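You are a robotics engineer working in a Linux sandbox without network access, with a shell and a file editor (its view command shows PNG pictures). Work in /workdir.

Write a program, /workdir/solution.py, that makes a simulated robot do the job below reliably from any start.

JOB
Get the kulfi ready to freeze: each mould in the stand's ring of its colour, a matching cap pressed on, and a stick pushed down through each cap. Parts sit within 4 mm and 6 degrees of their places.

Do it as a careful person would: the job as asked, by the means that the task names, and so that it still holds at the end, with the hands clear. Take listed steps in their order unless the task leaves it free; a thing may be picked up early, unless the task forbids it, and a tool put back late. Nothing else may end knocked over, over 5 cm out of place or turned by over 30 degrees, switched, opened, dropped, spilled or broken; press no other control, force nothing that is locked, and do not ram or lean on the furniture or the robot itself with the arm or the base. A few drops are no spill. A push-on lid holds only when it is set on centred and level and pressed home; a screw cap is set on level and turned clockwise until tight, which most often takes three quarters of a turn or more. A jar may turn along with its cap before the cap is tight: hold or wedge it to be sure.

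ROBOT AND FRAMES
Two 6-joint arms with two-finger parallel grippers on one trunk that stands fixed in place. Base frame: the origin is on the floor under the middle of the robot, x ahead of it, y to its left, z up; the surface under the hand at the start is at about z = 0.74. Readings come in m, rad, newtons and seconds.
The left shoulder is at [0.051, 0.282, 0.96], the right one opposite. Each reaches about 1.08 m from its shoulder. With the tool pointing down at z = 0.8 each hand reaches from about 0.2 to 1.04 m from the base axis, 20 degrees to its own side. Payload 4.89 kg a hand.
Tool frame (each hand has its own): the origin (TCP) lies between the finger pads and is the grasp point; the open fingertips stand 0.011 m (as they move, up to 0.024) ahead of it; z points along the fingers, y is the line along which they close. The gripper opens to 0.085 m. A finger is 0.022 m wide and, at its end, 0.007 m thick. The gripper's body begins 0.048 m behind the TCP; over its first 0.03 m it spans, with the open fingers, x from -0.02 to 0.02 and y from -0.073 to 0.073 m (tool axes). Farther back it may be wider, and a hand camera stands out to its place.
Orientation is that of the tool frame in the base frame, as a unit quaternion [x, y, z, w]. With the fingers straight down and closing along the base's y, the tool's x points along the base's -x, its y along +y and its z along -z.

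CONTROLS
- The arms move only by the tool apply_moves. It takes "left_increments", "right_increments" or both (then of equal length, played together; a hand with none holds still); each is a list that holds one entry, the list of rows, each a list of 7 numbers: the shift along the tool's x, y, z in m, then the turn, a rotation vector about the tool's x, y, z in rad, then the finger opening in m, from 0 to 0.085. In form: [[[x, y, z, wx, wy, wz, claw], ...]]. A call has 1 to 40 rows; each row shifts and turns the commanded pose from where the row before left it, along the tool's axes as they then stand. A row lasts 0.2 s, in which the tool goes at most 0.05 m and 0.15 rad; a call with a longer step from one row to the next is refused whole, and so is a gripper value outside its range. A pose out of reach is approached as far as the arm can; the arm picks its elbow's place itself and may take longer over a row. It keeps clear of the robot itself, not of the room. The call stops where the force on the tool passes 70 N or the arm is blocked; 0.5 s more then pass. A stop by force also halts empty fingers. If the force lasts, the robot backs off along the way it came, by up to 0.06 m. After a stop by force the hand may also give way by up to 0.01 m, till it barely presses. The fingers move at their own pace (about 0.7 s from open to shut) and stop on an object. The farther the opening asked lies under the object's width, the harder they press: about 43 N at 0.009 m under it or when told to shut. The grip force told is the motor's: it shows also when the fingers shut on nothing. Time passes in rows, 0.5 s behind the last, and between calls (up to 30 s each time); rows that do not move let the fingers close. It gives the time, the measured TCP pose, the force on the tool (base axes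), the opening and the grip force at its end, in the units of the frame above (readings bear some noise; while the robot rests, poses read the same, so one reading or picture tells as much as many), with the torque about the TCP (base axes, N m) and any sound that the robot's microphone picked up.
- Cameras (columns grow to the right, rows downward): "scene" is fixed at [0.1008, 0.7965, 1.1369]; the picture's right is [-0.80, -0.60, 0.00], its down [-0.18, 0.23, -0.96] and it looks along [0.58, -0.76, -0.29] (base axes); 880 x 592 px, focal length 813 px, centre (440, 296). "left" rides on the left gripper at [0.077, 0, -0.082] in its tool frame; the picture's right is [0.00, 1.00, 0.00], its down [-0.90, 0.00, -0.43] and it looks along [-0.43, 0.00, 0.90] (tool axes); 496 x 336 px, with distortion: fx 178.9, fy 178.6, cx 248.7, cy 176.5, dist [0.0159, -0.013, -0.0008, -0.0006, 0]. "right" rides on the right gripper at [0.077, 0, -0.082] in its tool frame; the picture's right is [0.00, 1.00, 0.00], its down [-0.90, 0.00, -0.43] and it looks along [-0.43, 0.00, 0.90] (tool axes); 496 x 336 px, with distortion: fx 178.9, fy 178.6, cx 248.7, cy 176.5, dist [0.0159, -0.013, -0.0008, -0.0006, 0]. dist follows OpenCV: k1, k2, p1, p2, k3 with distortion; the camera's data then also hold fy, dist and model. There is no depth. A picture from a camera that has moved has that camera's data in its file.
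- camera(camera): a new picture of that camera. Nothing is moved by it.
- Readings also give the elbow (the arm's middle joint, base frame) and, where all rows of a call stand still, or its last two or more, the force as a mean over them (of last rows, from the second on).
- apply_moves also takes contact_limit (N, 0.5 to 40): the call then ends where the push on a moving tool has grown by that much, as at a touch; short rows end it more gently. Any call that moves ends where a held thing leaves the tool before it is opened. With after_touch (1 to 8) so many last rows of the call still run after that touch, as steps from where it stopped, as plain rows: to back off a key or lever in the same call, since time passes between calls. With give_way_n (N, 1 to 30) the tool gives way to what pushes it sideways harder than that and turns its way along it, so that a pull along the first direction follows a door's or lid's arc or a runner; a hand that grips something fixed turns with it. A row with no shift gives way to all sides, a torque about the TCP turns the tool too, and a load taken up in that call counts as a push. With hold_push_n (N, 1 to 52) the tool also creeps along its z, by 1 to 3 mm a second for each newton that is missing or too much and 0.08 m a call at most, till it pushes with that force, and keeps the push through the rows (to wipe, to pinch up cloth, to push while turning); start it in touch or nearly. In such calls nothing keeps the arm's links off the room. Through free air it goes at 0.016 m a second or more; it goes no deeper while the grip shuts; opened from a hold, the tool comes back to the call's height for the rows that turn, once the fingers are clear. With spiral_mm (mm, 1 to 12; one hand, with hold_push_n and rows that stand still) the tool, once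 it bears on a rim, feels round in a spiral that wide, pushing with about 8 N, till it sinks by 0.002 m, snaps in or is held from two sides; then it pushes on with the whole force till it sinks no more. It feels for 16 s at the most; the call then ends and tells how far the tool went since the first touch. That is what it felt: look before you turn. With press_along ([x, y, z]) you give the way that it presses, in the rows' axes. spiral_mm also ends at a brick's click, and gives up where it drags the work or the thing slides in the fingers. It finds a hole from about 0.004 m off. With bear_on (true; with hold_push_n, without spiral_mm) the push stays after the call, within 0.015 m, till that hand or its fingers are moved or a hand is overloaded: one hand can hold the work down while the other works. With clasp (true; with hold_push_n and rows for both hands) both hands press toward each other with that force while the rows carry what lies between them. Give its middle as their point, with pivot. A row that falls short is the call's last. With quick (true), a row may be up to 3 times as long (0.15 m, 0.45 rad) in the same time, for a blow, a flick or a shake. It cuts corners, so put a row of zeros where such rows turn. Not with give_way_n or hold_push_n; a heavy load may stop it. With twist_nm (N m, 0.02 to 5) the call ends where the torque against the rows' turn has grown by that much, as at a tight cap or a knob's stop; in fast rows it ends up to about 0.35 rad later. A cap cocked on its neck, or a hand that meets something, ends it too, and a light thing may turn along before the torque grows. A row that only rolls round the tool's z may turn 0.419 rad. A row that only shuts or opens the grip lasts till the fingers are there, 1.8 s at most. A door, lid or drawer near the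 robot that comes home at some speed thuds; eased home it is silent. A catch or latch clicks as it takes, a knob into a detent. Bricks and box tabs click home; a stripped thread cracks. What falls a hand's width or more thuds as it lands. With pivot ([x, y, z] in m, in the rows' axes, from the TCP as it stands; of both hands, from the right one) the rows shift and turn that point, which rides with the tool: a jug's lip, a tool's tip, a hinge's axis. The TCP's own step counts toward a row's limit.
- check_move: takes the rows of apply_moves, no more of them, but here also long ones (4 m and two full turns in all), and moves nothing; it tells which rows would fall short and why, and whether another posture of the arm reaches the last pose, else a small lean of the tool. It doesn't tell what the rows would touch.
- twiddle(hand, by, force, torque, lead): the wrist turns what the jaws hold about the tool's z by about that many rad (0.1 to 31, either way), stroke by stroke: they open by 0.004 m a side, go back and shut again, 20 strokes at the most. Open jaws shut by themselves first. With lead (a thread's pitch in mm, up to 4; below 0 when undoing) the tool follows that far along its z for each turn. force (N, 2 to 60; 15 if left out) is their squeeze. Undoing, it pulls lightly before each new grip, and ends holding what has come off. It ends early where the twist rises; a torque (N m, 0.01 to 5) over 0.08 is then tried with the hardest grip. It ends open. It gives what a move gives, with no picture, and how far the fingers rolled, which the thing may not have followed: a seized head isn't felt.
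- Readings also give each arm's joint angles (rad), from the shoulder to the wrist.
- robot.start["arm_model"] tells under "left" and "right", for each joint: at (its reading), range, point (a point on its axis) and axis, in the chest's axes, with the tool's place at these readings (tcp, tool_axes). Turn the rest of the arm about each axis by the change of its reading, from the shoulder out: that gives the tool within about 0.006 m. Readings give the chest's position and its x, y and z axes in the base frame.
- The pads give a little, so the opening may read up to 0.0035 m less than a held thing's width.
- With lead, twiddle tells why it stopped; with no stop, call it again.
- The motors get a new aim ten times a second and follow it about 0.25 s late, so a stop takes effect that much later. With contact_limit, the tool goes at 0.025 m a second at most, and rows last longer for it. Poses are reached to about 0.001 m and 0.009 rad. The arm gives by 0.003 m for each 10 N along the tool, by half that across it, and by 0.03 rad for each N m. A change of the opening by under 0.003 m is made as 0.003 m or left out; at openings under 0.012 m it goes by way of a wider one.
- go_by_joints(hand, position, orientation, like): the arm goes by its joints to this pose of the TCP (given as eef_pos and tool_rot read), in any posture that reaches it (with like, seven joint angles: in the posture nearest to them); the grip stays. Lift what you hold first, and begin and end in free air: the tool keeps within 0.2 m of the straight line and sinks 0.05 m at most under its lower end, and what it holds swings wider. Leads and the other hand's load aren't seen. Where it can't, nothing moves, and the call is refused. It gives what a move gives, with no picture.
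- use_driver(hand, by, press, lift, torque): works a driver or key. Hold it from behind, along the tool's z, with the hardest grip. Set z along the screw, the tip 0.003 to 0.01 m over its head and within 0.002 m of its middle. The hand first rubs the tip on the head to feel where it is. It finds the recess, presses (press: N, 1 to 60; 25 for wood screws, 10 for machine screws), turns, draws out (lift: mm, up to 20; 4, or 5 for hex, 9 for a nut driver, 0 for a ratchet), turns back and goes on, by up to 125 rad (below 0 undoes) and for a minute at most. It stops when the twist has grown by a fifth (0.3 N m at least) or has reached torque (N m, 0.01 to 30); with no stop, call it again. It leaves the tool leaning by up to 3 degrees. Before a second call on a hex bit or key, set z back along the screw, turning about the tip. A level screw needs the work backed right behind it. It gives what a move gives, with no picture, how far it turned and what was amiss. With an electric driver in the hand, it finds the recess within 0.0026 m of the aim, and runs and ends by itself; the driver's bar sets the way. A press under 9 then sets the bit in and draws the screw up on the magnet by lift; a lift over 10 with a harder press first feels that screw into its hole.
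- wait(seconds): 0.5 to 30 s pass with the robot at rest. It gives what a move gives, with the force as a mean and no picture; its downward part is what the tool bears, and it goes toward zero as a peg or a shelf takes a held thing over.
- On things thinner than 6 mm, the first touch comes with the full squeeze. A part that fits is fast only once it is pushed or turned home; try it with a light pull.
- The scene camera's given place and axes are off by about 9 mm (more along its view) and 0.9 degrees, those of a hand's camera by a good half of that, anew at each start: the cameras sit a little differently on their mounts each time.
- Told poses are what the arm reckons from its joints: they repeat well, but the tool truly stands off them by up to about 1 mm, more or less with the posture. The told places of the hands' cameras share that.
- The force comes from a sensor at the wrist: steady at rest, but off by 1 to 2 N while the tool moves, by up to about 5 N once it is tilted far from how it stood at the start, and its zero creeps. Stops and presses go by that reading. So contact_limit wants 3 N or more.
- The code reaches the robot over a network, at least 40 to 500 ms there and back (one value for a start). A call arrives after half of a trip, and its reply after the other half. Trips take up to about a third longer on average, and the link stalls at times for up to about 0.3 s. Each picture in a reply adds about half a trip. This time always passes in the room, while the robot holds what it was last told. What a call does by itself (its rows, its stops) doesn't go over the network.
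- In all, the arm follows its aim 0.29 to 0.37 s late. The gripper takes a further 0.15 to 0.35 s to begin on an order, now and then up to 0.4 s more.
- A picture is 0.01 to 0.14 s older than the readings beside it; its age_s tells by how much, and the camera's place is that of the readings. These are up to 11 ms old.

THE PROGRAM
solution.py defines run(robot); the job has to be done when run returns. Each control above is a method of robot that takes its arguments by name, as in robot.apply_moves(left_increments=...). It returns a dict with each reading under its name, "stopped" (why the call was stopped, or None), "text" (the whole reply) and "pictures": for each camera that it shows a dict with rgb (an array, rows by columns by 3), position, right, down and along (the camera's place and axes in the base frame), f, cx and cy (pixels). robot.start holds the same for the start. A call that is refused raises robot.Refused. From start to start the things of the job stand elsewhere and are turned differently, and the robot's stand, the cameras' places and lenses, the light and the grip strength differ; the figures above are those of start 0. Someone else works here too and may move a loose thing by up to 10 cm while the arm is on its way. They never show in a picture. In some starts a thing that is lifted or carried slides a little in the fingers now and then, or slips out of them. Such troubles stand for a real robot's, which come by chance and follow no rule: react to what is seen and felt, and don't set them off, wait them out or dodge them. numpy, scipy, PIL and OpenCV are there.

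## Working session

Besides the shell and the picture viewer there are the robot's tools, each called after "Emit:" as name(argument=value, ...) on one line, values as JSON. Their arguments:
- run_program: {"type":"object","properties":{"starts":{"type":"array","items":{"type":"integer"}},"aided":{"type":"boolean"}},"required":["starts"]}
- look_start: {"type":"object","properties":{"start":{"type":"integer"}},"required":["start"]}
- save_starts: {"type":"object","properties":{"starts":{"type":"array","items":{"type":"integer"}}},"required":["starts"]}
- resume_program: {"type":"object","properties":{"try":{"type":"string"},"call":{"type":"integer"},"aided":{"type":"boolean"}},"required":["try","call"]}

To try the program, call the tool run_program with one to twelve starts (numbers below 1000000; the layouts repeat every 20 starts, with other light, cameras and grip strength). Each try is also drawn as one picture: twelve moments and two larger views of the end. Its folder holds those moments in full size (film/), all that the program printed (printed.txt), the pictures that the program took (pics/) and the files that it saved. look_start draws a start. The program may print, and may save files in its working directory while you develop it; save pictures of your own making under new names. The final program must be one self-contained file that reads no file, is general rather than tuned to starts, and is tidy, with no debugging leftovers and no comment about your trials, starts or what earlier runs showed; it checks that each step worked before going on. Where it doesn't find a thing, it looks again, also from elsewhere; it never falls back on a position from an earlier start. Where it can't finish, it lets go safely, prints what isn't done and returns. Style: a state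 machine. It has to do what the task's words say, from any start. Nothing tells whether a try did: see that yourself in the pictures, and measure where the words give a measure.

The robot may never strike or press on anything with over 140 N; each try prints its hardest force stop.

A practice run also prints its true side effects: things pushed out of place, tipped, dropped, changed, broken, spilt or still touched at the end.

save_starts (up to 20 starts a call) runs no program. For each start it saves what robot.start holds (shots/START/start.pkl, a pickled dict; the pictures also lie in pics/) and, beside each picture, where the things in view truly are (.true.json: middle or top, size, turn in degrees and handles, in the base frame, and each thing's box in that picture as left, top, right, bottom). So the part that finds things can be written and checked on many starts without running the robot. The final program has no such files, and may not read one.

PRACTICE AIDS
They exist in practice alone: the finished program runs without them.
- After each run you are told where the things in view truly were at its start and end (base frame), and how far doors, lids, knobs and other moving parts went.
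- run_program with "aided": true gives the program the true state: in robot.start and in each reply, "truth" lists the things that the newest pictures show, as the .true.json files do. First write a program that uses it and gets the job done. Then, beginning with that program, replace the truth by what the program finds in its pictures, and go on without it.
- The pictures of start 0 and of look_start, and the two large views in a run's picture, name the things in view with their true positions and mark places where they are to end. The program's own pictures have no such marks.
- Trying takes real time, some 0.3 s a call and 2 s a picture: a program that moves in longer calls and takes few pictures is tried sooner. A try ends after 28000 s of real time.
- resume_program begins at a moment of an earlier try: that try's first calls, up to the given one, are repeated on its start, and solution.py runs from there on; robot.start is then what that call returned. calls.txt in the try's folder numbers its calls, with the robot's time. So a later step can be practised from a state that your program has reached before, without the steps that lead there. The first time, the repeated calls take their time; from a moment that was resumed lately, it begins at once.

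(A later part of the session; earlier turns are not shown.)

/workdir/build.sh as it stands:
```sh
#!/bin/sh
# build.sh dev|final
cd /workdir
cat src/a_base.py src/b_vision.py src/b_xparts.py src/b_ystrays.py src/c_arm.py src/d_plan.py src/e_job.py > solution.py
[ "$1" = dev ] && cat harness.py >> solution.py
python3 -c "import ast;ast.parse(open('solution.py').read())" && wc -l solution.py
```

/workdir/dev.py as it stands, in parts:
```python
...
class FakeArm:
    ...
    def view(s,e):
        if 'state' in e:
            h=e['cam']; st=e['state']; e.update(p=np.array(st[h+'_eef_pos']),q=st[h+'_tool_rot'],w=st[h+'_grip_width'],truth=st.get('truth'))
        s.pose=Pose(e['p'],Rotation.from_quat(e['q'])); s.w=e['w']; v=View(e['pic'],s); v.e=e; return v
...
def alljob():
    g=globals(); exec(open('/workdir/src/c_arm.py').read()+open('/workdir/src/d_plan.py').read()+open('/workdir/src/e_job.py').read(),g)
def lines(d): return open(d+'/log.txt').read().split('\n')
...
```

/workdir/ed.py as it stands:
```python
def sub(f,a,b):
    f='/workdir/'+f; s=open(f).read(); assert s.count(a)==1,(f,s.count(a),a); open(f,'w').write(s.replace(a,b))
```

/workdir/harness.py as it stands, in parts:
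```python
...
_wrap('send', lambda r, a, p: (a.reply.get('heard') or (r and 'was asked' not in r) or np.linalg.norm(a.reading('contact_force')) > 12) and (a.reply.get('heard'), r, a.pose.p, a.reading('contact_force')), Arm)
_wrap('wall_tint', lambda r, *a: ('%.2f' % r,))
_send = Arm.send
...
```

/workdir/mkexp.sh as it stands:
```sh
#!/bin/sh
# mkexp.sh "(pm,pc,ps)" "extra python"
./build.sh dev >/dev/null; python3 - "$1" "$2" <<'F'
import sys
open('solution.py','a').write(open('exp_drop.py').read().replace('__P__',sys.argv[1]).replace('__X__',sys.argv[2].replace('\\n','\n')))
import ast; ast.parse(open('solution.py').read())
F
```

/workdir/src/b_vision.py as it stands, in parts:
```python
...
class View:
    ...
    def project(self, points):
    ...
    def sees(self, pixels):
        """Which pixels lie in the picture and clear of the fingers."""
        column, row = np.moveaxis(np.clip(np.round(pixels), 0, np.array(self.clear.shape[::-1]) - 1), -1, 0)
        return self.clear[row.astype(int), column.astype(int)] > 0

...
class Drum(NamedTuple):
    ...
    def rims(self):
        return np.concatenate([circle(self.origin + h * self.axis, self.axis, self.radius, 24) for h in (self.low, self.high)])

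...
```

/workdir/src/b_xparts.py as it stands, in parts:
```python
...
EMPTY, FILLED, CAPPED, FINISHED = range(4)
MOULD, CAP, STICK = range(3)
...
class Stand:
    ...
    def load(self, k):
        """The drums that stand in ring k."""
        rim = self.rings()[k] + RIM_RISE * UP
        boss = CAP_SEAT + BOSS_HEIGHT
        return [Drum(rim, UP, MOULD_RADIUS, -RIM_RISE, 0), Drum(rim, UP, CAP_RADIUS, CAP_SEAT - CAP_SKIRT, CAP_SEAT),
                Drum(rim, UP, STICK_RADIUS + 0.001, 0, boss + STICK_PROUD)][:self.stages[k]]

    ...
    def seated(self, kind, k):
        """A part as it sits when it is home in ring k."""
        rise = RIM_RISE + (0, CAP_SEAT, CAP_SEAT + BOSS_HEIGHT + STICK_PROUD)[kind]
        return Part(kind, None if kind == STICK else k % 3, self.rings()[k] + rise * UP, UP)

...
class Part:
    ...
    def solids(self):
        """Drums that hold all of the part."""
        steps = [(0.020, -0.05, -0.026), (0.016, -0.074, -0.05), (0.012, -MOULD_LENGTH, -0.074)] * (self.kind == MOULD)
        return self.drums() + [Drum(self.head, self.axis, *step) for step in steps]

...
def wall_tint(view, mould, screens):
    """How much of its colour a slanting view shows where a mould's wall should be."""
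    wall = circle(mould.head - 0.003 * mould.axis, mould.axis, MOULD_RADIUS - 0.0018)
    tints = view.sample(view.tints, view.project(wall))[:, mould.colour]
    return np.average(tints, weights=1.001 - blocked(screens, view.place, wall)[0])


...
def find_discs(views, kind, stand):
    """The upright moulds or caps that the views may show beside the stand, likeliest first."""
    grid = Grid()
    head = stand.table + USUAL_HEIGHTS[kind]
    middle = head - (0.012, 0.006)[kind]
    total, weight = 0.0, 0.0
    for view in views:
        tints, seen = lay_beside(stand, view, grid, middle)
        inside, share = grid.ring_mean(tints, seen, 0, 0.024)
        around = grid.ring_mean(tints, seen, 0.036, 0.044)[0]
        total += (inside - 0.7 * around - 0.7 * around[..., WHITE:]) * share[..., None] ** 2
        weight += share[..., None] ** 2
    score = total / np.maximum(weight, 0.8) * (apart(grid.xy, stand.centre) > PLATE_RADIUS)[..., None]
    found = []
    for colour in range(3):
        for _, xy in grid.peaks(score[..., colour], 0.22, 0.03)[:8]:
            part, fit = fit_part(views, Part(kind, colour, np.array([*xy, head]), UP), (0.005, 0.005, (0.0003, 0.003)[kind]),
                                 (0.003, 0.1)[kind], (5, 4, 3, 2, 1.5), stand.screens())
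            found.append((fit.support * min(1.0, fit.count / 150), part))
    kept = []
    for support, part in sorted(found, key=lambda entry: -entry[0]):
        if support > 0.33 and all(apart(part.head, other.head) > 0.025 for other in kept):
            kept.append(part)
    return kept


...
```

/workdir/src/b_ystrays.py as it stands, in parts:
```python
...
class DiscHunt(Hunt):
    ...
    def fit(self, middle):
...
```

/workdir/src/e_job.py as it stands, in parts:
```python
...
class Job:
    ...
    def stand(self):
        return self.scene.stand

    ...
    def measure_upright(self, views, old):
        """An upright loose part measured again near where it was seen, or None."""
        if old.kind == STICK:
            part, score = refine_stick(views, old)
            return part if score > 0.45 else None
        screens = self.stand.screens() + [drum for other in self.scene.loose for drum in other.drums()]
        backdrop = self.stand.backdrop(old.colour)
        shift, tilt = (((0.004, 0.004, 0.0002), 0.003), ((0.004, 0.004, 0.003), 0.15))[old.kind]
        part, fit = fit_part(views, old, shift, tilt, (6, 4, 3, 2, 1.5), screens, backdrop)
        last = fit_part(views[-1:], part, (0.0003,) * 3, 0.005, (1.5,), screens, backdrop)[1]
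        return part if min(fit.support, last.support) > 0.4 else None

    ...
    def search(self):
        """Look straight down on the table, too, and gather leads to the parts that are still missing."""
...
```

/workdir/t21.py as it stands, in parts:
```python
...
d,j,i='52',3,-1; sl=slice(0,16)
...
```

Emit:
run_program(starts=[61,62,63,68,72,73], aided=true)

```text
start 61: the program ran to its end; ended at 1219 s after 587 calls; force stops 0; side effects: none; picture: runs/015_start61/film.png
truly, at the start (base frame, m): round kulfi stand middle [0.58, 0.239, 0.79], turned -90.0 degrees; green kulfi mould middle [0.542, 0.56, 0.795], turned -90.0 degrees; kulfi stick middle [0.69, 0.05, 0.81], turned -90.0 degrees; orange kulfi mould middle [0.627, 0.485, 0.795], turned -90.0 degrees; kulfi stick middle [0.69, 0.014, 0.81], turned -90.0 degrees; pink kulfi mould middle [0.542, 0.41, 0.795], turned -90.0 degrees; kulfi stick middle [0.69, -0.022, 0.81], turned -90.0 degrees; green kulfi mould middle [0.542, 0.485, 0.795], turned -90.0 degrees; kulfi stick middle [0.69, -0.058, 0.81], turned -90.0 degrees; orange kulfi mould middle [0.627, 0.41, 0.795], turned -90.0 degrees; kulfi stick middle [0.69, -0.094, 0.81], turned -90.0 degrees; pink kulfi mould middle [0.627, 0.56, 0.795], turned -90.0 degrees; kulfi stick middle [0.69, -0.13, 0.81], turned -90.0 degrees; green kulfi cap middle [0.48, -0.15, 0.755], turned 116.0 degrees; orange kulfi cap middle [0.643, 0.092, 0.755], turned -72.0 degrees; pink kulfi cap middle [0.497, -0.025, 0.758], turned 161.0 degrees
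truly, at the end (base frame, m): round kulfi stand middle [0.578, 0.239, 0.79], turned -95.0 degrees; green kulfi mould middle [0.583, 0.302, 0.795], turned -170.0 degrees; kulfi stick middle [0.582, 0.302, 0.838], turned -72.0 degrees; orange kulfi mould middle [0.527, 0.276, 0.795], turned -61.0 degrees; kulfi stick middle [0.521, 0.216, 0.838], turned -36.0 degrees; pink kulfi mould middle [0.522, 0.215, 0.795], turned -106.0 degrees; kulfi stick middle [0.572, 0.179, 0.838], turned -35.0 degrees; green kulfi mould middle [0.572, 0.178, 0.795], turned -174.0 degrees; kulfi stick middle [0.627, 0.204, 0.838], turned -73.0 degrees; orange kulfi mould middle [0.628, 0.204, 0.795], turned -90.0 degrees; kulfi stick middle [0.634, 0.266, 0.838], turned -22.0 degrees; pink kulfi mould middle [0.634, 0.266, 0.795], turned -152.0 degrees; kulfi stick middle [0.526, 0.276, 0.838], turned -67.0 degrees; green kulfi cap middle [0.583, 0.302, 0.844], turned 129.0 degrees; orange kulfi cap middle [0.628, 0.204, 0.844], turned -174.0 degrees; pink kulfi cap middle [0.522, 0.215, 0.844], turned -123.0 degrees
examine: the orange mould does not stand where it was seen
Done: six moulds seated, capped and given sticks.

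start 62: the program ran to its end; ended at 1131 s after 551 calls; force stops 0; side effects: none; picture: runs/015_start62/film.png
truly, at the start (base frame, m): round kulfi stand middle [0.634, 0.217, 0.79], turned -86.0 degrees; green kulfi mould middle [0.588, 0.566, 0.795], turned -87.0 degrees; kulfi stick middle [0.74, 0.042, 0.81], turned -86.0 degrees; orange kulfi mould middle [0.677, 0.496, 0.795], turned -87.0 degrees; kulfi stick middle [0.743, 0.006, 0.81], turned -86.0 degrees; pink kulfi mould middle [0.596, 0.416, 0.795], turned -87.0 degrees; kulfi stick middle [0.745, -0.029, 0.81], turned -86.0 degrees; green kulfi mould middle [0.592, 0.491, 0.795], turned -87.0 degrees; kulfi stick middle [0.748, -0.065, 0.81], turned -86.0 degrees; orange kulfi mould middle [0.681, 0.421, 0.795], turned -87.0 degrees; kulfi stick middle [0.75, -0.101, 0.81], turned -86.0 degrees; pink kulfi mould middle [0.673, 0.571, 0.795], turned -87.0 degrees; kulfi stick middle [0.753, -0.137, 0.81], turned -86.0 degrees; green kulfi cap middle [0.589, -0.137, 0.758], turned 94.0 degrees; orange kulfi cap middle [0.669, 0.021, 0.758], turned 139.0 degrees; pink kulfi cap middle [0.584, -0.059, 0.758], turned 94.0 degrees
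truly, at the end (base frame, m): round kulfi stand middle [0.628, 0.219, 0.79], turned -94.0 degrees; green kulfi mould middle [0.631, 0.281, 0.795], turned 176.0 degrees; kulfi stick middle [0.571, 0.193, 0.838], turned -81.0 degrees; orange kulfi mould middle [0.679, 0.185, 0.795], turned 148.0 degrees; kulfi stick middle [0.678, 0.185, 0.838], turned -31.0 degrees; pink kulfi mould middle [0.571, 0.193, 0.795], turned -58.0 degrees; kulfi stick middle [0.684, 0.247, 0.838], turned -23.0 degrees; green kulfi mould middle [0.623, 0.158, 0.795], turned -127.0 degrees; kulfi stick middle [0.576, 0.255, 0.838], turned -38.0 degrees; orange kulfi mould middle [0.576, 0.255, 0.795], turned -25.0 degrees; kulfi stick middle [0.623, 0.158, 0.838], turned -38.0 degrees; pink kulfi mould middle [0.684, 0.247, 0.795], turned -144.0 degrees; kulfi stick middle [0.631, 0.281, 0.838], turned -61.0 degrees; green kulfi cap middle [0.623, 0.158, 0.844], turned 14.0 degrees; orange kulfi cap middle [0.576, 0.255, 0.844], turned -135.0 degrees; pink kulfi cap middle [0.571, 0.193, 0.844], turned -167.0 degrees
slip at [0.593 0.492 0.939]
grasp: the part slipped out of the left hand
Done: six moulds seated, capped and given sticks.

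start 63: the program ran to its end; ended at 1201 s after 552 calls; force stops 0; side effects: none; picture: runs/015_start63/film.png
truly, at the start (base frame, m): round kulfi stand middle [0.544, 0.154, 0.79], turned -92.0 degrees; green kulfi mould middle [0.542, 0.51, 0.795], turned -90.0 degrees; kulfi stick middle [0.69, 0.0, 0.81], turned -90.0 degrees; orange kulfi mould middle [0.627, 0.435, 0.795], turned -90.0 degrees; kulfi stick middle [0.69, -0.036, 0.81], turned -90.0 degrees; pink kulfi mould middle [0.542, 0.36, 0.795], turned -90.0 degrees; kulfi stick middle [0.69, -0.072, 0.81], turned -90.0 degrees; green kulfi mould middle [0.542, 0.435, 0.795], turned -90.0 degrees; kulfi stick middle [0.69, -0.108, 0.81], turned -90.0 degrees; orange kulfi mould middle [0.627, 0.36, 0.795], turned -90.0 degrees; kulfi stick middle [0.69, -0.144, 0.81], turned -90.0 degrees; pink kulfi mould middle [0.627, 0.51, 0.795], turned -90.0 degrees; kulfi stick middle [0.69, -0.18, 0.81], turned -90.0 degrees; green kulfi cap middle [0.491, -0.204, 0.755], turned 113.0 degrees; orange kulfi cap middle [0.607, -0.012, 0.758], turned 90.0 degrees; pink kulfi cap middle [0.514, -0.086, 0.758], turned -147.0 degrees
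truly, at the end (base frame, m): round kulfi stand middle [0.542, 0.15, 0.79], turned -97.0 degrees; green kulfi mould middle [0.533, 0.089, 0.795], turned 176.0 degrees; kulfi stick middle [0.493, 0.188, 0.838], turned -114.0 degrees; orange kulfi mould middle [0.494, 0.188, 0.795], turned -155.0 degrees; kulfi stick middle [0.597, 0.174, 0.838], turned -119.0 degrees; pink kulfi mould middle [0.484, 0.126, 0.795], turned -137.0 degrees; kulfi stick middle [0.532, 0.089, 0.838], turned -117.0 degrees; green kulfi mould middle [0.55, 0.212, 0.795], turned -119.0 degrees; kulfi stick middle [0.549, 0.212, 0.838], turned -109.0 degrees; orange kulfi mould middle [0.591, 0.112, 0.795], turned 169.0 degrees; kulfi stick middle [0.59, 0.112, 0.838], turned -128.0 degrees; pink kulfi mould middle [0.598, 0.174, 0.795], turned -157.0 degrees; kulfi stick middle [0.483, 0.126, 0.838], turned -59.0 degrees; green kulfi cap middle [0.533, 0.089, 0.844], turned 116.0 degrees; orange kulfi cap middle [0.494, 0.188, 0.844], turned 90.0 degrees; pink kulfi cap middle [0.598, 0.174, 0.844], turned -127.0 degrees
examine: the pink cap does not stand where it was seen
Done: six moulds seated, capped and given sticks.

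start 68: the program ran to its end; ended at 1180 s after 565 calls; force stops 0; side effects: none; picture: runs/015_start68/film.png
truly, at the start (base frame, m): round kulfi stand middle [0.617, 0.224, 0.79], turned -86.0 degrees; green kulfi mould middle [0.589, 0.568, 0.795], turned -90.0 degrees; kulfi stick middle [0.764, 0.049, 0.81], turned -92.0 degrees; orange kulfi mould middle [0.674, 0.494, 0.795], turned -90.0 degrees; kulfi stick middle [0.763, 0.013, 0.81], turned -92.0 degrees; pink kulfi mould middle [0.59, 0.418, 0.795], turned -90.0 degrees; kulfi stick middle [0.762, -0.023, 0.81], turned -92.0 degrees; green kulfi mould middle [0.589, 0.493, 0.795], turned -90.0 degrees; kulfi stick middle [0.762, -0.059, 0.81], turned -92.0 degrees; orange kulfi mould middle [0.675, 0.419, 0.795], turned -90.0 degrees; kulfi stick middle [0.761, -0.095, 0.81], turned -92.0 degrees; pink kulfi mould middle [0.674, 0.569, 0.795], turned -90.0 degrees; kulfi stick middle [0.76, -0.131, 0.81], turned -92.0 degrees; green kulfi cap middle [0.571, -0.157, 0.756], turned 139.0 degrees; orange kulfi cap middle [0.681, 0.039, 0.758], turned 88.0 degrees; pink kulfi cap middle [0.563, -0.036, 0.758], turned 58.0 degrees
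truly, at the end (base frame, m): round kulfi stand middle [0.617, 0.223, 0.79], turned -88.0 degrees; green kulfi mould middle [0.614, 0.284, 0.795], turned -111.0 degrees; kulfi stick middle [0.564, 0.19, 0.838], turned -29.0 degrees; orange kulfi mould middle [0.56, 0.252, 0.795], turned 154.0 degrees; kulfi stick middle [0.667, 0.256, 0.838], turned -31.0 degrees; pink kulfi mould middle [0.564, 0.189, 0.795], turned -55.0 degrees; kulfi stick middle [0.669, 0.194, 0.838], turned -6.0 degrees; green kulfi mould middle [0.618, 0.16, 0.795], turned 179.0 degrees; kulfi stick middle [0.613, 0.284, 0.838], turned -11.0 degrees; orange kulfi mould middle [0.67, 0.193, 0.795], turned 174.0 degrees; kulfi stick middle [0.561, 0.252, 0.838], turned -29.0 degrees; pink kulfi mould middle [0.668, 0.256, 0.795], turned -152.0 degrees; kulfi stick middle [0.617, 0.161, 0.838], turned -63.0 degrees; green kulfi cap middle [0.618, 0.16, 0.844], turned 33.0 degrees; orange kulfi cap middle [0.56, 0.252, 0.844], turned -164.0 degrees; pink kulfi cap middle [0.564, 0.189, 0.844], turned 161.0 degrees
slip at [0.588 0.568 0.99 ]
grasp: the part slipped out of the left hand
push_stick: the stick missed the hole in the cap
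push_stick: the stick missed the hole in the cap
Done: six moulds seated, capped and given sticks.

start 72: the program ran to its end; ended at 1480 s after 607 calls; force stops 0; side effects: none; picture: runs/015_start72/film.png
truly, at the start (base frame, m): round kulfi stand middle [0.725, 0.187, 0.79], turned -91.0 degrees; green kulfi mould middle [0.692, 0.51, 0.795], turned -90.0 degrees; kulfi stick middle [0.845, -0.005, 0.81], turned -91.0 degrees; orange kulfi mould middle [0.777, 0.435, 0.795], turned -90.0 degrees; kulfi stick middle [0.844, -0.041, 0.81], turned -91.0 degrees; pink kulfi mould middle [0.692, 0.36, 0.795], turned -90.0 degrees; kulfi stick middle [0.844, -0.077, 0.81], turned -91.0 degrees; green kulfi mould middle [0.692, 0.435, 0.795], turned -90.0 degrees; kulfi stick middle [0.843, -0.113, 0.81], turned -91.0 degrees; orange kulfi mould middle [0.777, 0.36, 0.795], turned -90.0 degrees; kulfi stick middle [0.843, -0.149, 0.81], turned -91.0 degrees; pink kulfi mould middle [0.777, 0.51, 0.795], turned -90.0 degrees; kulfi stick middle [0.842, -0.185, 0.81], turned -91.0 degrees; green kulfi cap middle [0.624, -0.196, 0.755], turned 113.0 degrees; orange kulfi cap middle [0.796, -0.02, 0.758], turned 156.0 degrees; pink kulfi cap middle [0.664, -0.058, 0.758], turned 174.0 degrees
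truly, at the end (base frame, m): round kulfi stand middle [0.722, 0.186, 0.79], turned -97.0 degrees; green kulfi mould middle [0.715, 0.124, 0.795], turned -176.0 degrees; kulfi stick middle [0.779, 0.209, 0.838], turned -34.0 degrees; orange kulfi mould middle [0.773, 0.149, 0.795], turned -43.0 degrees; kulfi stick middle [0.773, 0.15, 0.838], turned -36.0 degrees; pink kulfi mould middle [0.779, 0.209, 0.795], turned -132.0 degrees; kulfi stick middle [0.73, 0.249, 0.838], turned -43.0 degrees; green kulfi mould middle [0.73, 0.249, 0.795], turned -174.0 degrees; kulfi stick middle [0.673, 0.225, 0.838], turned -44.0 degrees; orange kulfi mould middle [0.673, 0.225, 0.795], turned -49.0 degrees; kulfi stick middle [0.714, 0.123, 0.838], turned -130.0 degrees; pink kulfi mould middle [0.665, 0.163, 0.795], turned -150.0 degrees; kulfi stick middle [0.665, 0.163, 0.838], turned -63.0 degrees; green kulfi cap middle [0.73, 0.249, 0.844], turned 104.0 degrees; orange kulfi cap middle [0.773, 0.149, 0.844], turned 137.0 degrees; pink kulfi cap middle [0.779, 0.209, 0.844], turned -174.0 degrees
slip at [0.776 0.51  0.908]
grasp: the part slipped out of the left hand
slip at [ 0.791 -0.021  0.928]
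grasp: the part slipped out of the left hand
Done: six moulds seated, capped and given sticks.

start 73: the program ran to its end; ended at 1300 s after 526 calls; force stops 0; side effects: none; picture: runs/015_start73/film.png
truly, at the start (base frame, m): round kulfi stand middle [0.601, 0.154, 0.79], turned -97.0 degrees; green kulfi mould middle [0.592, 0.51, 0.795], turned -90.0 degrees; kulfi stick middle [0.739, -0.004, 0.81], turned -90.0 degrees; orange kulfi mould middle [0.677, 0.435, 0.795], turned -90.0 degrees; kulfi stick middle [0.739, -0.04, 0.81], turned -90.0 degrees; pink kulfi mould middle [0.592, 0.36, 0.795], turned -90.0 degrees; kulfi stick middle [0.739, -0.076, 0.81], turned -90.0 degrees; green kulfi mould middle [0.592, 0.435, 0.795], turned -90.0 degrees; kulfi stick middle [0.739, -0.112, 0.81], turned -90.0 degrees; orange kulfi mould middle [0.677, 0.36, 0.795], turned -90.0 degrees; kulfi stick middle [0.739, -0.148, 0.81], turned -90.0 degrees; pink kulfi mould middle [0.677, 0.51, 0.795], turned -90.0 degrees; kulfi stick middle [0.739, -0.184, 0.81], turned -90.0 degrees; green kulfi cap middle [0.563, -0.172, 0.758], turned 30.0 degrees; orange kulfi cap middle [0.641, -0.004, 0.758], turned 109.0 degrees; pink kulfi cap middle [0.531, -0.09, 0.757], turned -77.0 degrees
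truly, at the end (base frame, m): round kulfi stand middle [0.599, 0.156, 0.79], turned -100.0 degrees; green kulfi mould middle [0.609, 0.216, 0.795], turned -81.0 degrees; kulfi stick middle [0.539, 0.135, 0.838], turned -117.0 degrees; orange kulfi mould middle [0.55, 0.196, 0.795], turned -75.0 degrees; kulfi stick middle [0.609, 0.216, 0.838], turned -71.0 degrees; pink kulfi mould middle [0.54, 0.135, 0.795], turned -131.0 degrees; kulfi stick middle [0.549, 0.196, 0.839], turned -125.0 degrees; green kulfi mould middle [0.588, 0.095, 0.795], turned -110.0 degrees; kulfi stick middle [0.588, 0.094, 0.838], turned -70.0 degrees; orange kulfi mould middle [0.647, 0.115, 0.795], turned -159.0 degrees; kulfi stick middle [0.646, 0.116, 0.838], turned -130.0 degrees; pink kulfi mould middle [0.656, 0.176, 0.795], turned -153.0 degrees; kulfi stick middle [0.656, 0.176, 0.838], turned -65.0 degrees; green kulfi cap middle [0.609, 0.216, 0.844], turned 56.0 degrees; orange kulfi cap middle [0.647, 0.115, 0.844], turned 108.0 degrees; pink kulfi cap middle [0.656, 0.176, 0.844], turned -51.0 degrees
Done: six moulds seated, capped and given sticks.
```

```bash
cd /workdir; for s in 61 62 63 68 72 73; do echo == $s; tail -2 runs/015_start$s/log.txt; grep -n "^!!\|^SEARCH\|^STUDY\|SLIP" runs/015_start$s/log.txt | head -20; done
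```

```text
== 61
stages [3, 3, 3, 3, 3, 3] {(0, 0): 0, (0, 1): 0, (0, 4): 0, (0, 3): 0, (0, 2): 1, (0, 5): 0, (1, 3): 0, (1, 4): 0, (1, 2): 0, (1, 0): 0, (1, 1): 0, (1, 5): 0, (2, 4): 0, (2, 3): 0, (2, 1): 0, (2, 0): 0, (2, 5): 0, (2, 2): 0}
real 1240 cpu 97.46 MB 467
249:!! Setback('the orange mould does not stand where it was seen')
360:SEARCH t 293.2 call 153
582:STUDY t 327.6 call 171
593:STUDY t 368.7 call 183
1052:SEARCH t 854.2 call 421
1240:STUDY t 889 call 442
== 62
stages [3, 3, 3, 3, 3, 3] {(0, 0): 0, (0, 1): 0, (0, 3): 0, (0, 4): 1, (0, 5): 0, (0, 2): 0, (1, 3): 0, (1, 4): 0, (1, 2): 0, (1, 0): 0, (1, 1): 0, (1, 5): 0, (2, 0): 0, (2, 5): 0, (2, 3): 0, (2, 2): 0, (2, 4): 0, (2, 1): 0}
real 1160 cpu 74.71 MB 458
210:    SLIP from [0.5925 0.4918 0.8452] at [0.5928 0.4918 0.9391] to [0.5925 0.4918 0.9887] None 228.6
211:!! Setback('the part slipped out of the left hand')
784:SEARCH t 784.4 call 396
969:STUDY t 818.7 call 417
== 63
stages [3, 3, 3, 3, 3, 3] {(0, 0): 0, (0, 4): 0, (0, 2): 0, (0, 3): 0, (0, 1): 0, (0, 5): 0, (1, 0): 1, (1, 2): 0, (1, 5): 0, (1, 1): 0, (1, 3): 0, (1, 4): 0, (2, 2): 0, (2, 0): 0, (2, 4): 0, (2, 1): 0, (2, 5): 0, (2, 3): 0}
real 1193 cpu 75.71 MB 463
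414:!! Setback('the pink cap does not stand where it was seen')
831:SEARCH t 826.7 call 395
1034:STUDY t 858.9 call 413
== 68
stages [3, 3, 3, 3, 3, 3] {(0, 0): 0, (0, 1): 1, (0, 3): 0, (0, 4): 0, (0, 2): 0, (0, 5): 0, (1, 3): 0, (1, 2): 0, (1, 4): 0, (1, 5): 0, (1, 0): 0, (1, 1): 0, (2, 3): 0, (2, 0): 1, (2, 5): 0, (2, 1): 0, (2, 2): 1, (2, 4): 0}
real 1180 cpu 75.25 MB 464
159:    SLIP from [0.5881 0.5681 0.8461] at [0.5885 0.5679 0.9899] to [0.5881 0.5681 0.9898] thud 149.9
160:!! Setback('the part slipped out of the left hand')
813:SEARCH t 792 call 392
1001:STUDY t 821.6 call 410
1056:!! Setback('the stick missed the hole in the cap')
1158:!! Setback('the stick missed the hole in the cap')
== 72
stages [3, 3, 3, 3, 3, 3] {(0, 0): 1, (0, 4): 0, (0, 3): 0, (0, 1): 0, (0, 5): 0, (0, 2): 0, (1, 3): 0, (1, 4): 0, (1, 0): 0, (1, 1): 0, (1, 2): 0, (1, 5): 3, (2, 0): 0, (2, 5): 0, (2, 1): 0, (2, 2): 0, (2, 4): 0, (2, 3): 0}
real 1380 cpu 82.39 MB 473
129:    SLIP from [0.7769 0.5109 0.8462] at [0.7765 0.5105 0.9083] to [0.7769 0.5109 0.9897] None 125
130:!! Setback('the part slipped out of the left hand')
692:    SLIP from [ 0.79   -0.0196  0.7878] at [ 0.791  -0.0209  0.9277] to [ 0.7903 -0.0199  0.9281] thud 867.2
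693:!! Setback('the part slipped out of the left hand')
817:STUDY t 965 call 398
942:SEARCH t 1054 call 443
1133:STUDY t 1096 call 464
== 73
stages [3, 3, 3, 3, 3, 3] {(0, 0): 0, (0, 2): 0, (0, 5): 0, (0, 4): 0, (0, 1): 0, (0, 3): 0, (1, 5): 0, (1, 2): 0, (1, 1): 0, (1, 4): 0, (1, 0): 0, (1, 3): 0, (2, 2): 0, (2, 5): 0, (2, 3): 0, (2, 4): 0, (2, 0): 0, (2, 1): 0}
real 1210 cpu 62.3 MB 462
671:SEARCH t 873.8 call 367
862:STUDY t 916.4 call 388
```

```bash
cd /workdir && for s in 72 73; do echo == $s; grep -v "^  look\|fit_stand\|trimmed" runs/015_start$s/log.txt | awk '/^SEARCH/{c=14} c>0{print; c--}' | cut -c1-200 | head -70; done
```

```text
== 72
SEARCH t 1054 call 443
    wall_tint 1.00
    wall_tint 1.00
    wall_tint 1.00
    wall_tint 1.00
    wall_tint 1.00
    wall_tint 1.00
    wall_tint 1.00
    wall_tint 1.00
    wall_tint 1.00
    wall_tint 1.00
    wall_tint 1.00
    wall_tint 0.00
    wall_tint 0.00
== 73
SEARCH t 873.8 call 367
    wall_tint 1.00
    wall_tint 1.00
    wall_tint 1.00
    wall_tint 1.00
    wall_tint 1.00
    wall_tint 1.00
    wall_tint 1.00
    wall_tint 0.96
    wall_tint 1.00
    wall_tint 1.00
    wall_tint 1.00
    wall_tint 1.00
    wall_tint 0.00
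```

```bash
cd /workdir && sed -n 680,900p runs/015_start72/log.txt | grep -v "^  look\|fit_stand\|trimmed\|wall_tint" | cut -c1-220 | head -120
```

```text
    feel False [ 0.79   -0.0224  0.8312] left [-0.1 0.2 1.0] F [-0.7 -0.1  1.3]
    fit_part 2 orange cap sup 0.83/156 [ 0.7965 -0.0199  0.7589] d [0.1 0.7 0.1] tilt 1.1 err [0.4 0.2 -1.6] ttilt 0
    fit_part 1 orange cap sup 0.85/78 [ 0.7965 -0.0198  0.7589] d [0.0 0.0 0.0] tilt 1.1 err [0.5 0.2 -1.6] ttilt 0
    bore_shade 0.68
    bore_shade 0.11
GRASP t 853.6 call 352
    feel False [ 0.7901 -0.0209  0.8155] left [-0.2 -0.5 0.2] F [-0.4  0.2  0.8]
    feel False [ 0.7901 -0.0209  0.8155] left [-0.2 -0.5 0.2] F [-0.4  0.2  0.8]
    feel True [ 0.79   -0.0213  0.7866] left [0.1 -1.9 8.3] F [-0.7  0.4  2.3]
    grip 0.004 0.014 33.9
    SLIP from [ 0.79   -0.0196  0.7878] at [ 0.791  -0.0209  0.9277] to [ 0.7903 -0.0199  0.9281] thud 867.2
!! Setback('the part slipped out of the left hand')
RECOVER t 867.2 call 358
    grip 0.028 0.0283 0
LOCATE t 869.2 call 359
SURVEY t 872 call 361
    find_sticks 6
    find_discs cap o
CHOOSE t 904.7 call 381
    choose left orange cap mid [ 0.795 -0.022  0.753] axis [-0.   -0.03  1.  ] tilt 1 err [0.3 -0.7 -1.2] ttilt 0 ring 5 lean 0.3 depth -0.003403 shut 0.004 RELAY back [-0.2993 -0.0191  0.954 ]
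EXAMINE t 904.7 call 381
    feel False [ 0.7873 -0.0241  0.8305] left [-0.7 -1.3 -0.0] F [-0.5 -0.1  0.7]
    fit_part 2 orange cap sup 0.84/154 [ 0.7956 -0.0212  0.7593] d [0.3 0.6 0.0] tilt 1.9 err [0.5 -0.1 -1.2] ttilt 0
    fit_part 1 orange cap sup 0.84/77 [ 0.7957 -0.0211  0.7593] d [0.1 0.0 0.0] tilt 1.9 err [0.6 -0.1 -1.2] ttilt 0
    bore_shade 0.76
    bore_shade 0.05
GRASP t 933.2 call 388
    feel False [ 0.7897 -0.0235  0.8157] left [-0.4 -1.4 -0.1] F [-0.6 -0.1  1.2]
    feel False [ 0.7897 -0.0235  0.8157] left [-0.4 -1.4 -0.1] F [-0.6 -0.1  1.2]
    feel True [ 0.7889 -0.0217  0.7865] left [-0.6 -1.7 7.7] F [-0.6 -0.5  1.5]
    grip 0.004 0.014 32.3
SET_DOWN t 947.2 call 394
    aim_at orange cap mid [0.512 0.05  0.752] axis [0. 0. 1.] tilt 0  back [-0.2267  0.1855  0.9561]
    feel True [0.5071 0.0544 0.7797] left [0.8 -0.3 9.2] F [-0.8 -0.7  1.5]
    grip 0.028 0.028 0
STUDY t 965 call 398
CHOOSE t 965 call 398
    choose left orange cap mid [0.512 0.05  0.752] axis [0. 0. 1.] tilt 0  ring 5 lean 0 depth -0 shut 0.004  back [-0. -0.  1.]
EXAMINE t 965 call 398
    feel False [0.5124 0.0499 0.826 ] left [0.3 -0.1 -1.2] F [ 0.4 -0.6  0.9]
    fit_part 2 orange cap sup 0.75/155 [0.5127 0.05   0.7505] d [0.6 0.0 -7.6] tilt 1.5 err [0.6 0.0 -2.0] ttilt 0
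    fit_part 1 orange cap sup 0.92/77 [0.5127 0.05   0.7505] d [-0.0 -0.0 -0.0] tilt 1.5 err [0.6 -0.0 -2.0] ttilt 0
    bore_shade 1.01
    bore_shade 0.18
GRASP t 976.6 call 403
    feel False [0.514  0.0498 0.8052] left [-0.0 0.3 0.7] F [1.  0.4 0.7]
    feel False [0.514  0.0498 0.8052] left [-0.0 0.3 0.7] F [1.  0.4 0.7]
    feel True [0.5136 0.05   0.7766] left [0.5 0.4 9.1] F [ 0.1 -0.3  0.9]
    grip 0.004 0.014 34.3
CARRY t 990.7 call 409
    fit_part 1 orange cap sup 0.56/45 [0.7688 0.1682 0.9012] d [-0.9 0.2 0.1] tilt 0.8 err [-1.2 0.2 1.7] ttilt 1
    measure_held [1.0 -0.1 23.9] [1.2 -0.2 36.4] w 0.014 err [-1.2 0.2 1.7] ttilt 1
    aim_at orange cap mid [0.772 0.149 0.84 ] axis [0. 0. 1.] tilt 0  back [-0.016   0.0003  0.9999]
PRESS_CAP t 994.4 call 411
    feel False [0.7734 0.1489 0.89  ] left [1.0 -0.2 -0.6] F [-0.4  0.5  0.8]
    feel False [0.7724 0.1494 0.8841] left [1.0 -0.0 -0.5] F [-0.8  0.6  0. ]
    feel True [0.7726 0.1494 0.8731] left [1.2 -0.0 8.0] F [0.1 0.5 1.6]
    send None None [0.7733 0.1491 0.8726] [-1.8  1.4 13.6]
    send None None [0.7734 0.1493 0.8725] [-1.6  0.4 20.9]
    send snap None [0.7733 0.1489 0.8709] [-5.5  1.8 27.8]
    grip 0.028 0.028 0.1
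CHECK t 1018 call 422
    fit_part 1 orange cap sup 0.78/58 [0.7727 0.1493 0.8463] d [0.5 -0.0 0.0] tilt 0.5 err [-0.3 0.3 -0.2] ttilt 0
CHOOSE t 1021 call 424
SURVEY t 1021 call 424
```

```bash
cd /workdir && sed -n 236,640p runs/015_start61/log.txt | grep -v "^  look\|fit_stand\|trimmed\|wall_tint" | cut -c1-220 | head -70; echo; sed -n 1035,1200p runs/015_start68/log.txt | grep -v "^  look\|fit_stand\|trimmed\|wall_tint" | cut -c1-200 | head -50
```

```text
    grip 0.058 0.0584 0.1
CHECK t 254.2 call 124
CHOOSE t 256.4 call 126
    choose left orange mould mid [0.627 0.41  0.795] axis [-0.  0.  1.] tilt 0 err [-1.2 0.4 0.1] ttilt 0 ring 2 lean 0 depth 0.01 shut 0.038  back [-0.0003  0.      1.    ]
EXAMINE t 256.4 call 126
    feel False [0.6273 0.41   0.8907] left [0.5 -0.4 -0.4] F [0.7 0.7 0.6]
    fit_part 2 orange mould sup 0.40/148 [0.6271 0.4099 0.8441] d [0.3 -0.5 -0.0] tilt 0.0 err [-0.9 -0.1 0.1] ttilt 0
    fit_part 1 orange mould sup 0.45/75 [0.627  0.4098 0.844 ] d [-0.1 -0.1 -0.0] tilt 0.1 err [-1.0 -0.2 0.0] ttilt 0
!! Setback('the orange mould does not stand where it was seen')
RECOVER t 264.8 call 131
    grip 0.058 0.0584 0.1
LOCATE t 267.7 call 133
SURVEY t 270.1 call 135
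    find_sticks 6
    find_discs mould o o
    find_discs cap g p o g p o
SEARCH t 293.2 call 153
    find_sticks 6
    find_discs mould o o
    find_discs cap g p g o p o
    find 
        0.28 orange mould mid [0.636 0.429 0.803] axis [-0.27 -0.58  0.77] tilt 40 FALLEN err [8.1 19.1 8.2] ttilt 0 
        0.00 orange mould mid [0.617 0.242 0.798] axis [ 0.03 -0.94  0.34] tilt 70 FALLEN  
        0.00 orange mould mid [0.874 0.4   0.906] axis [ 0.8   0.43 -0.43] tilt 115 FALLEN  
        -0.04 orange mould mid [1.018 0.201 0.807] axis [ 0.91  0.26 -0.32] tilt 109 FALLEN 
    search TRUTH green cap [0.48, -0.15, 0.755] 12; orange cap [0.643, 0.092, 0.755] 14;
STUDY t 327.6 call 171
    find 
        0.57 orange mould mid [0.632 0.412 0.795] axis [-0.14 -0.07  0.99] tilt 9 FALLEN err [3.9 2.3 -0.3] ttilt 0 
        0.04 orange mould mid [0.631 0.412 0.846] axis [-0.08 -0.12 -0.99] tilt 172 FALLEN 
    enter orange mould mid [0.625 0.409 0.795] axis [0. 0. 1.] tilt 0 err [-2.7 -1.1 0.0] ttilt 0
STUDY t 368.7 call 183
CHOOSE t 368.7 call 183
    choose left orange mould mid [0.625 0.409 0.795] axis [0. 0. 1.] tilt 0 err [-2.7 -1.1 0.0] ttilt 0 ring 5 lean 0 depth 0.01 shut 0.038  back [-0. -0.  1.]
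EXAMINE t 368.7 call 183
    feel False [0.6254 0.4092 0.8913] left [0.1 0.3 0.3] F [ 0.7  1.1 -0.1]
    fit_part 2 orange mould sup 0.55/146 [0.6271 0.41   0.844 ] d [1.9 1.1 -0.0] tilt 0.0 err [-0.9 0.0 -0.0] ttilt 0
    fit_part 1 orange mould sup 0.60/75 [0.6271 0.4101 0.8439] d [-0.0 0.1 -0.0] tilt 0.0 err [-0.9 0.1 -0.1] ttilt 0
GRASP t 378.5 call 188
    feel False [0.6275 0.4101 0.8763] left [0.4 0.1 0.3] F [ 0.3  0.6 -0.5]
    feel False [0.6275 0.4101 0.8763] left [0.4 0.1 0.3] F [ 0.3  0.6 -0.5]
    feel False [0.6276 0.4099 0.8465] left [0.9 -0.0 0.5] F [ 0.6  0.4 -0.5]
    grip 0.038 0.0424 18.7
CARRY t 388.4 call 192
    fit_part 1 orange mould sup 0.78/41 [0.6125 0.2652 0.9872] d [0.0 -0.1 -0.7] tilt 0.5 err [0.2 -0.2 0.2] ttilt 0
    measure_held [0.3 -0.1 3.2] [0.5 -0.1 101.2] w 0.0424 err [0.2 -0.2 0.2] ttilt 0
    aim_at orange mould mid [0.634 0.208 0.795] axis [0. 0. 1.] tilt 0  back [-0.0014 -0.0013  1.    ]
SEAT_MOULD t 390.5 call 194
    feel False [0.6345 0.2084 0.8784] left [0.2 -0.2 3.1] F [ 0.7  1.3 -0.3]
    feel False [0.6342 0.2093 0.8722] left [0.3 0.2 2.9] F [ 0.5  0.6 -0.8]
    feel True [0.6343 0.2094 0.847 ] left [0.4 0.3 7.7] F [0.8 0.4 0.5]
    grip 0.058 0.058 0
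CHECK t 408.9 call 200
CHOOSE t 411.2 call 202
    choose left orange mould mid [0.627 0.485 0.795] axis [0. 0. 1.] tilt 0 err [-1.4 0.4 -0.1] ttilt 0 ring 2 lean 0 depth 0.01 shut 0.038  back [0.     0.0003 1.    ]
EXAMINE t 411.2 call 202
    feel False [0.6263 0.4854 0.8912] left [-0.3 -0.0 0.3] F [0.7 1.  0.3]
    fit_part 2 orange mould sup 0.46/147 [0.6268 0.4853 0.8438] d [0.2 -0.1 -0.1] tilt 0.0 err [-1.2 0.3 -0.2] ttilt 0
    fit_part 1 orange mould sup 0.55/75 [0.6268 0.4853 0.8438] d [-0.0 -0.0 -0.1] tilt 0.1 err [-1.2 0.2 -0.2] ttilt 0
GRASP t 420.6 call 208
    feel False [0.6264 0.4852 0.876 ] left [-0.4 -0.1 0.2] F [1.2 1.3 0.8]
    feel False [0.6264 0.4852 0.876 ] left [-0.4 -0.1 0.2] F [1.2 1.3 0.8]
    feel False [0.6265 0.4852 0.8465] left [-0.7 -0.3 0.7] F [0.7 0.5 0.3]
    grip 0.038 0.0433 19.2
CARRY t 430.3 call 212

    refine_stick 2 0.86 [0.7629 0.0125 0.8731] d [-1.1 0.5 0.0] err [-1.1 -0.5 0.6] ttilt 0
GRASP t 886.5 call 433
    feel False [0.7623 0.0126 0.8924] left [-0.6 0.1 -0.7] F [-0.2 -0.1  1.1]
    feel False [0.7623 0.0126 0.8924] left [-0.6 0.1 -0.7] F [-0.2 -0.1  1.1]
    feel False [0.7632 0.0128 0.8622] left [-0.3 0.4 -0.9] F [0.  0.3 0.6]
    grip 0 0.0061 42.8
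CARRY t 904.2 call 438
    held_tip d [-1.0 0.2 -0.0]
    measure_held [-0.1 -0.0 -10.9] [-1.6 0.2 114.0] w 0.0061 err [0.6 -0.5 0.6] ttilt 0
    fit_part 1 pink cap sup 0.00/11 [0.6687 0.2559 0.8467] d [0.0 0.0 0.0] tilt 0.0 
    aim_at stick mid [0.669 0.256 0.839] axis [0. 0. 1.] tilt 0  back [ 0.0122 -0.0016  0.9999]
PUSH_STICK t 907.6 call 440
    feel False [0.6675 0.2568 0.9754] left [-1.0 0.8 -1.2] F [-0.2  0.   0.9]
    feel False [0.668  0.2555 0.9695] left [-1.0 0.5 -1.1] F [-0.4  0.   0.5]
    feel True [0.6683 0.2556 0.966 ] left [-0.7 0.6 87.4] F [-0.1  0.4  0.4]
    feel True [0.6721 0.2698 0.9607] left [-0.8 0.3 10.7] F [-0.5  0.8  1.3]
!! Setback('the stick missed the hole in the cap')
RECOVER t 921 call 446
CARRY t 924.1 call 448
    held_tip d [0.4 -0.1 0.0]
    measure_held [-0.2 -0.0 -11.0] [-1.2 0.1 114.0] w 0.0061 err [-0.0 -0.3 -0.5] ttilt 0
    fit_part 1 pink cap sup 0.92/13 [0.6678 0.2557 0.8468] d [-0.3 -0.3 -0.0] tilt 0.0 
    aim_at stick mid [0.668 0.256 0.839] axis [0. 0. 1.] tilt 0  back [ 0.0082 -0.0012  1.    ]
PUSH_STICK t 926.1 call 450
    feel False [0.6676 0.2563 0.9761] left [0.0 0.6 -0.4] F [-0.2  0.3  0. ]
    feel False [0.6671 0.2556 0.9704] left [0.0 0.6 -0.1] F [-0.6  0.4  0.1]
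    feel True [0.6671 0.2559 0.8902] left [0.0 0.9 11.7] F [-0.3  0.3  0.9]
    grip 0.02 0.02 0
CHECK t 944.1 call 456
    shaft_cover 1.00
CHOOSE t 946 call 458
    choose left stick mid [ 0.762 -0.022  0.811] axis [0. 0. 1.] tilt 0 err [-1.0 1.0 0.6] ttilt 0 ring 5 lean 0 depth 0.015 shut 0  back [-0. -0.  1.]
EXAMINE t 946 call 458
    refine_stick 2 0.80 [ 0.7639 -0.0234  0.8731] d [1.9 -1.4 0.0] err [0.9 -0.4 0.6] ttilt 0
GRASP t 953.5 call 462
    feel False [ 0.7646 -0.023   0.893 ] left [0.7 0.4 -0.1] F [0.1 0.3 0.3]
    feel False [ 0.7646 -0.023   0.893 ] left [0.7 0.4 -0.1] F [0.1 0.3 0.3]
    feel False [ 0.7629 -0.0233  0.8635] left [-0.3 0.4 0.4] F [-0.1  0.9  0.8]
    grip 0 0.0061 42.9
CARRY t 972.5 call 468
    held_tip d [-1.3 0.6 -0.0]
    measure_held [0.2 -0.1 -9.6] [-1.6 0.6 115.3] w 0.0061 err [0.3 0.5 -0.2] ttilt 0
    fit_part 1 orange cap sup 0.00/0 [0.6713 0.1942 0.8467] d [0.0 0.0 0.0] tilt 0.0 
    aim_at stick mid [0.671 0.194 0.839] axis [0. 0. 1.] tilt 0  back [0.0155 0.0001 0.9999]
PUSH_STICK t 976.1 call 470
    feel False [0.67   0.1954 0.9787] left [-1.3 1.2 0.8] F [-0.7 -0.1  0.5]
    feel False [0.6713 0.1933 0.973 ] left [-1.3 0.9 1.1] F [-0.6  0.3  0.8]
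    feel True [0.6704 0.1931 0.891 ] left [-2.2 0.7 11.1] F [-0.3  0.3  1.1]
    grip 0.02 0.02 0.1
CHECK t 995.5 call 477
```

```bash
cd /workdir && python3 - <<'F'
from ed import sub
sub('src/b_xparts.py','''    found = []
    for k, colour in product(range(6), range(3)):
        mould = replace(stand.seated(MOULD, k), colour=colour)
        screens = [drum for j in range(6) for drum in stand.load(j)]
        tints = [wall_tint(view, mould, screens) for view in views if view.sees(view.project(mould.solids()[0].rims())).all()]
        if stand.stages[k] == EMPTY and min(tints, default=0) > 0.7:
            found.append(mould)
''','''    found, screens = [], [drum for k in range(6) for drum in stand.load(k)]
    for k, colour in product([k for k in range(6) if stand.stages[k] == EMPTY], range(3)):
        mould = replace(stand.seated(MOULD, k), colour=colour)
        tints = [wall_tint(view, mould, screens) for view in views if view.sees(view.project(mould.solids()[0].rims())).all()]
        if min(tints, default=0) > 0.7:
            found.append(mould)
''')
F
sed -i "s/^_wrap('wall_tint', lambda r, \*a: ('%.2f' % r,))/_wrap('wall_tint', lambda r, *a: _J[1] not in ('survey', 'search') and ('%.2f' % r,))/" harness.py
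cat ed.py; python3 - <<'F'
import re,glob,numpy as np
for kind in ('mould','cap'):
  for c in ('pink','green','orange'):
    v=[];w=[]
    for f in glob.glob('/workdir/runs/015*/log.txt'):
        L=open(f).read().split('\n')
        for i,l in enumerate(L):
            m=re.search(r'fit_part 2 %s %s sup ([\d.]+)'%(c,kind),l)
            if m: v.append(float(m[1])); w.append(float(re.search(r'sup ([\d.]+)',L[i+1])[1]))
    print(kind,c,np.sort(v)[:5],np.sort(w)[:5],np.median(v))
F
sed -n 405,416p runs/015_start63/log.txt | cut -c1-200
```

```text
def sub(f,a,b):
    f='/workdir/'+f; s=open(f).read(); assert s.count(a)==1,(f,s.count(a),a); open(f,'w').write(s.replace(a,b))
mould pink [0.45 0.49 0.55 0.56 0.57] [0.45 0.55 0.56 0.57 0.57] 0.57
mould green [0.58 0.61 0.62 0.62 0.66] [0.58 0.65 0.66 0.68 0.7 ] 0.71
mould orange [0.4  0.46 0.51 0.52 0.53] [0.45 0.49 0.53 0.55 0.55] 0.55
cap pink [0.44 0.69 0.72 0.72 0.75] [0.   0.81 0.86 0.87 0.89] 0.78
cap green [0.64 0.68 0.78 0.84 0.85] [0.75 0.83 0.86 0.87 0.88] 0.895
cap orange [0.69 0.75 0.8  0.83 0.84] [0.8  0.83 0.84 0.84 0.84] 0.885
    find_discs cap o o g p p g
CHOOSE t 401.4 call 193
    choose right pink cap mid [ 0.514 -0.086  0.753] axis [ 0.01 -0.02  1.  ] tilt 1 err [-0.0 -0.4 -1.4] ttilt 0 ring 0 lean 0 depth -0 shut 0.004  back [ 0.0104 -0.0227  0.9997]
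EXAMINE t 401.4 call 193
  look 55 right [ 0.5677 -0.1604  0.9191]
    feel False [ 0.5153 -0.0882  0.8297] left [0.8 -0.7 1.6] F [0.8 0.2 0.9]
  look 56 right [ 0.5153 -0.0882  0.8297]
    fit_part 2 pink cap sup 0.44/154 [ 0.5135 -0.0859  0.7588] d [-0.5 0.6 -0.4] tilt 1.4 
    fit_part 1 pink cap sup 0.00/77 [ 0.5135 -0.0859  0.7588] d [0.0 0.0 0.0] tilt 1.4 
!! Setback('the pink cap does not stand where it was seen')
RECOVER t 422.6 call 198
    grip 0.028 0.0281 0.2
```

```bash
cd /workdir && python3 - <<'F'
from ed import sub
sub('src/e_job.py','min(fit.support, last.support) > 0.4 else','min(fit.support, last.support) > 0.35 else')
F
./mkexp.sh "(0.25,0.25,0.3)" "print=_n"
```

```text
(no output)
```

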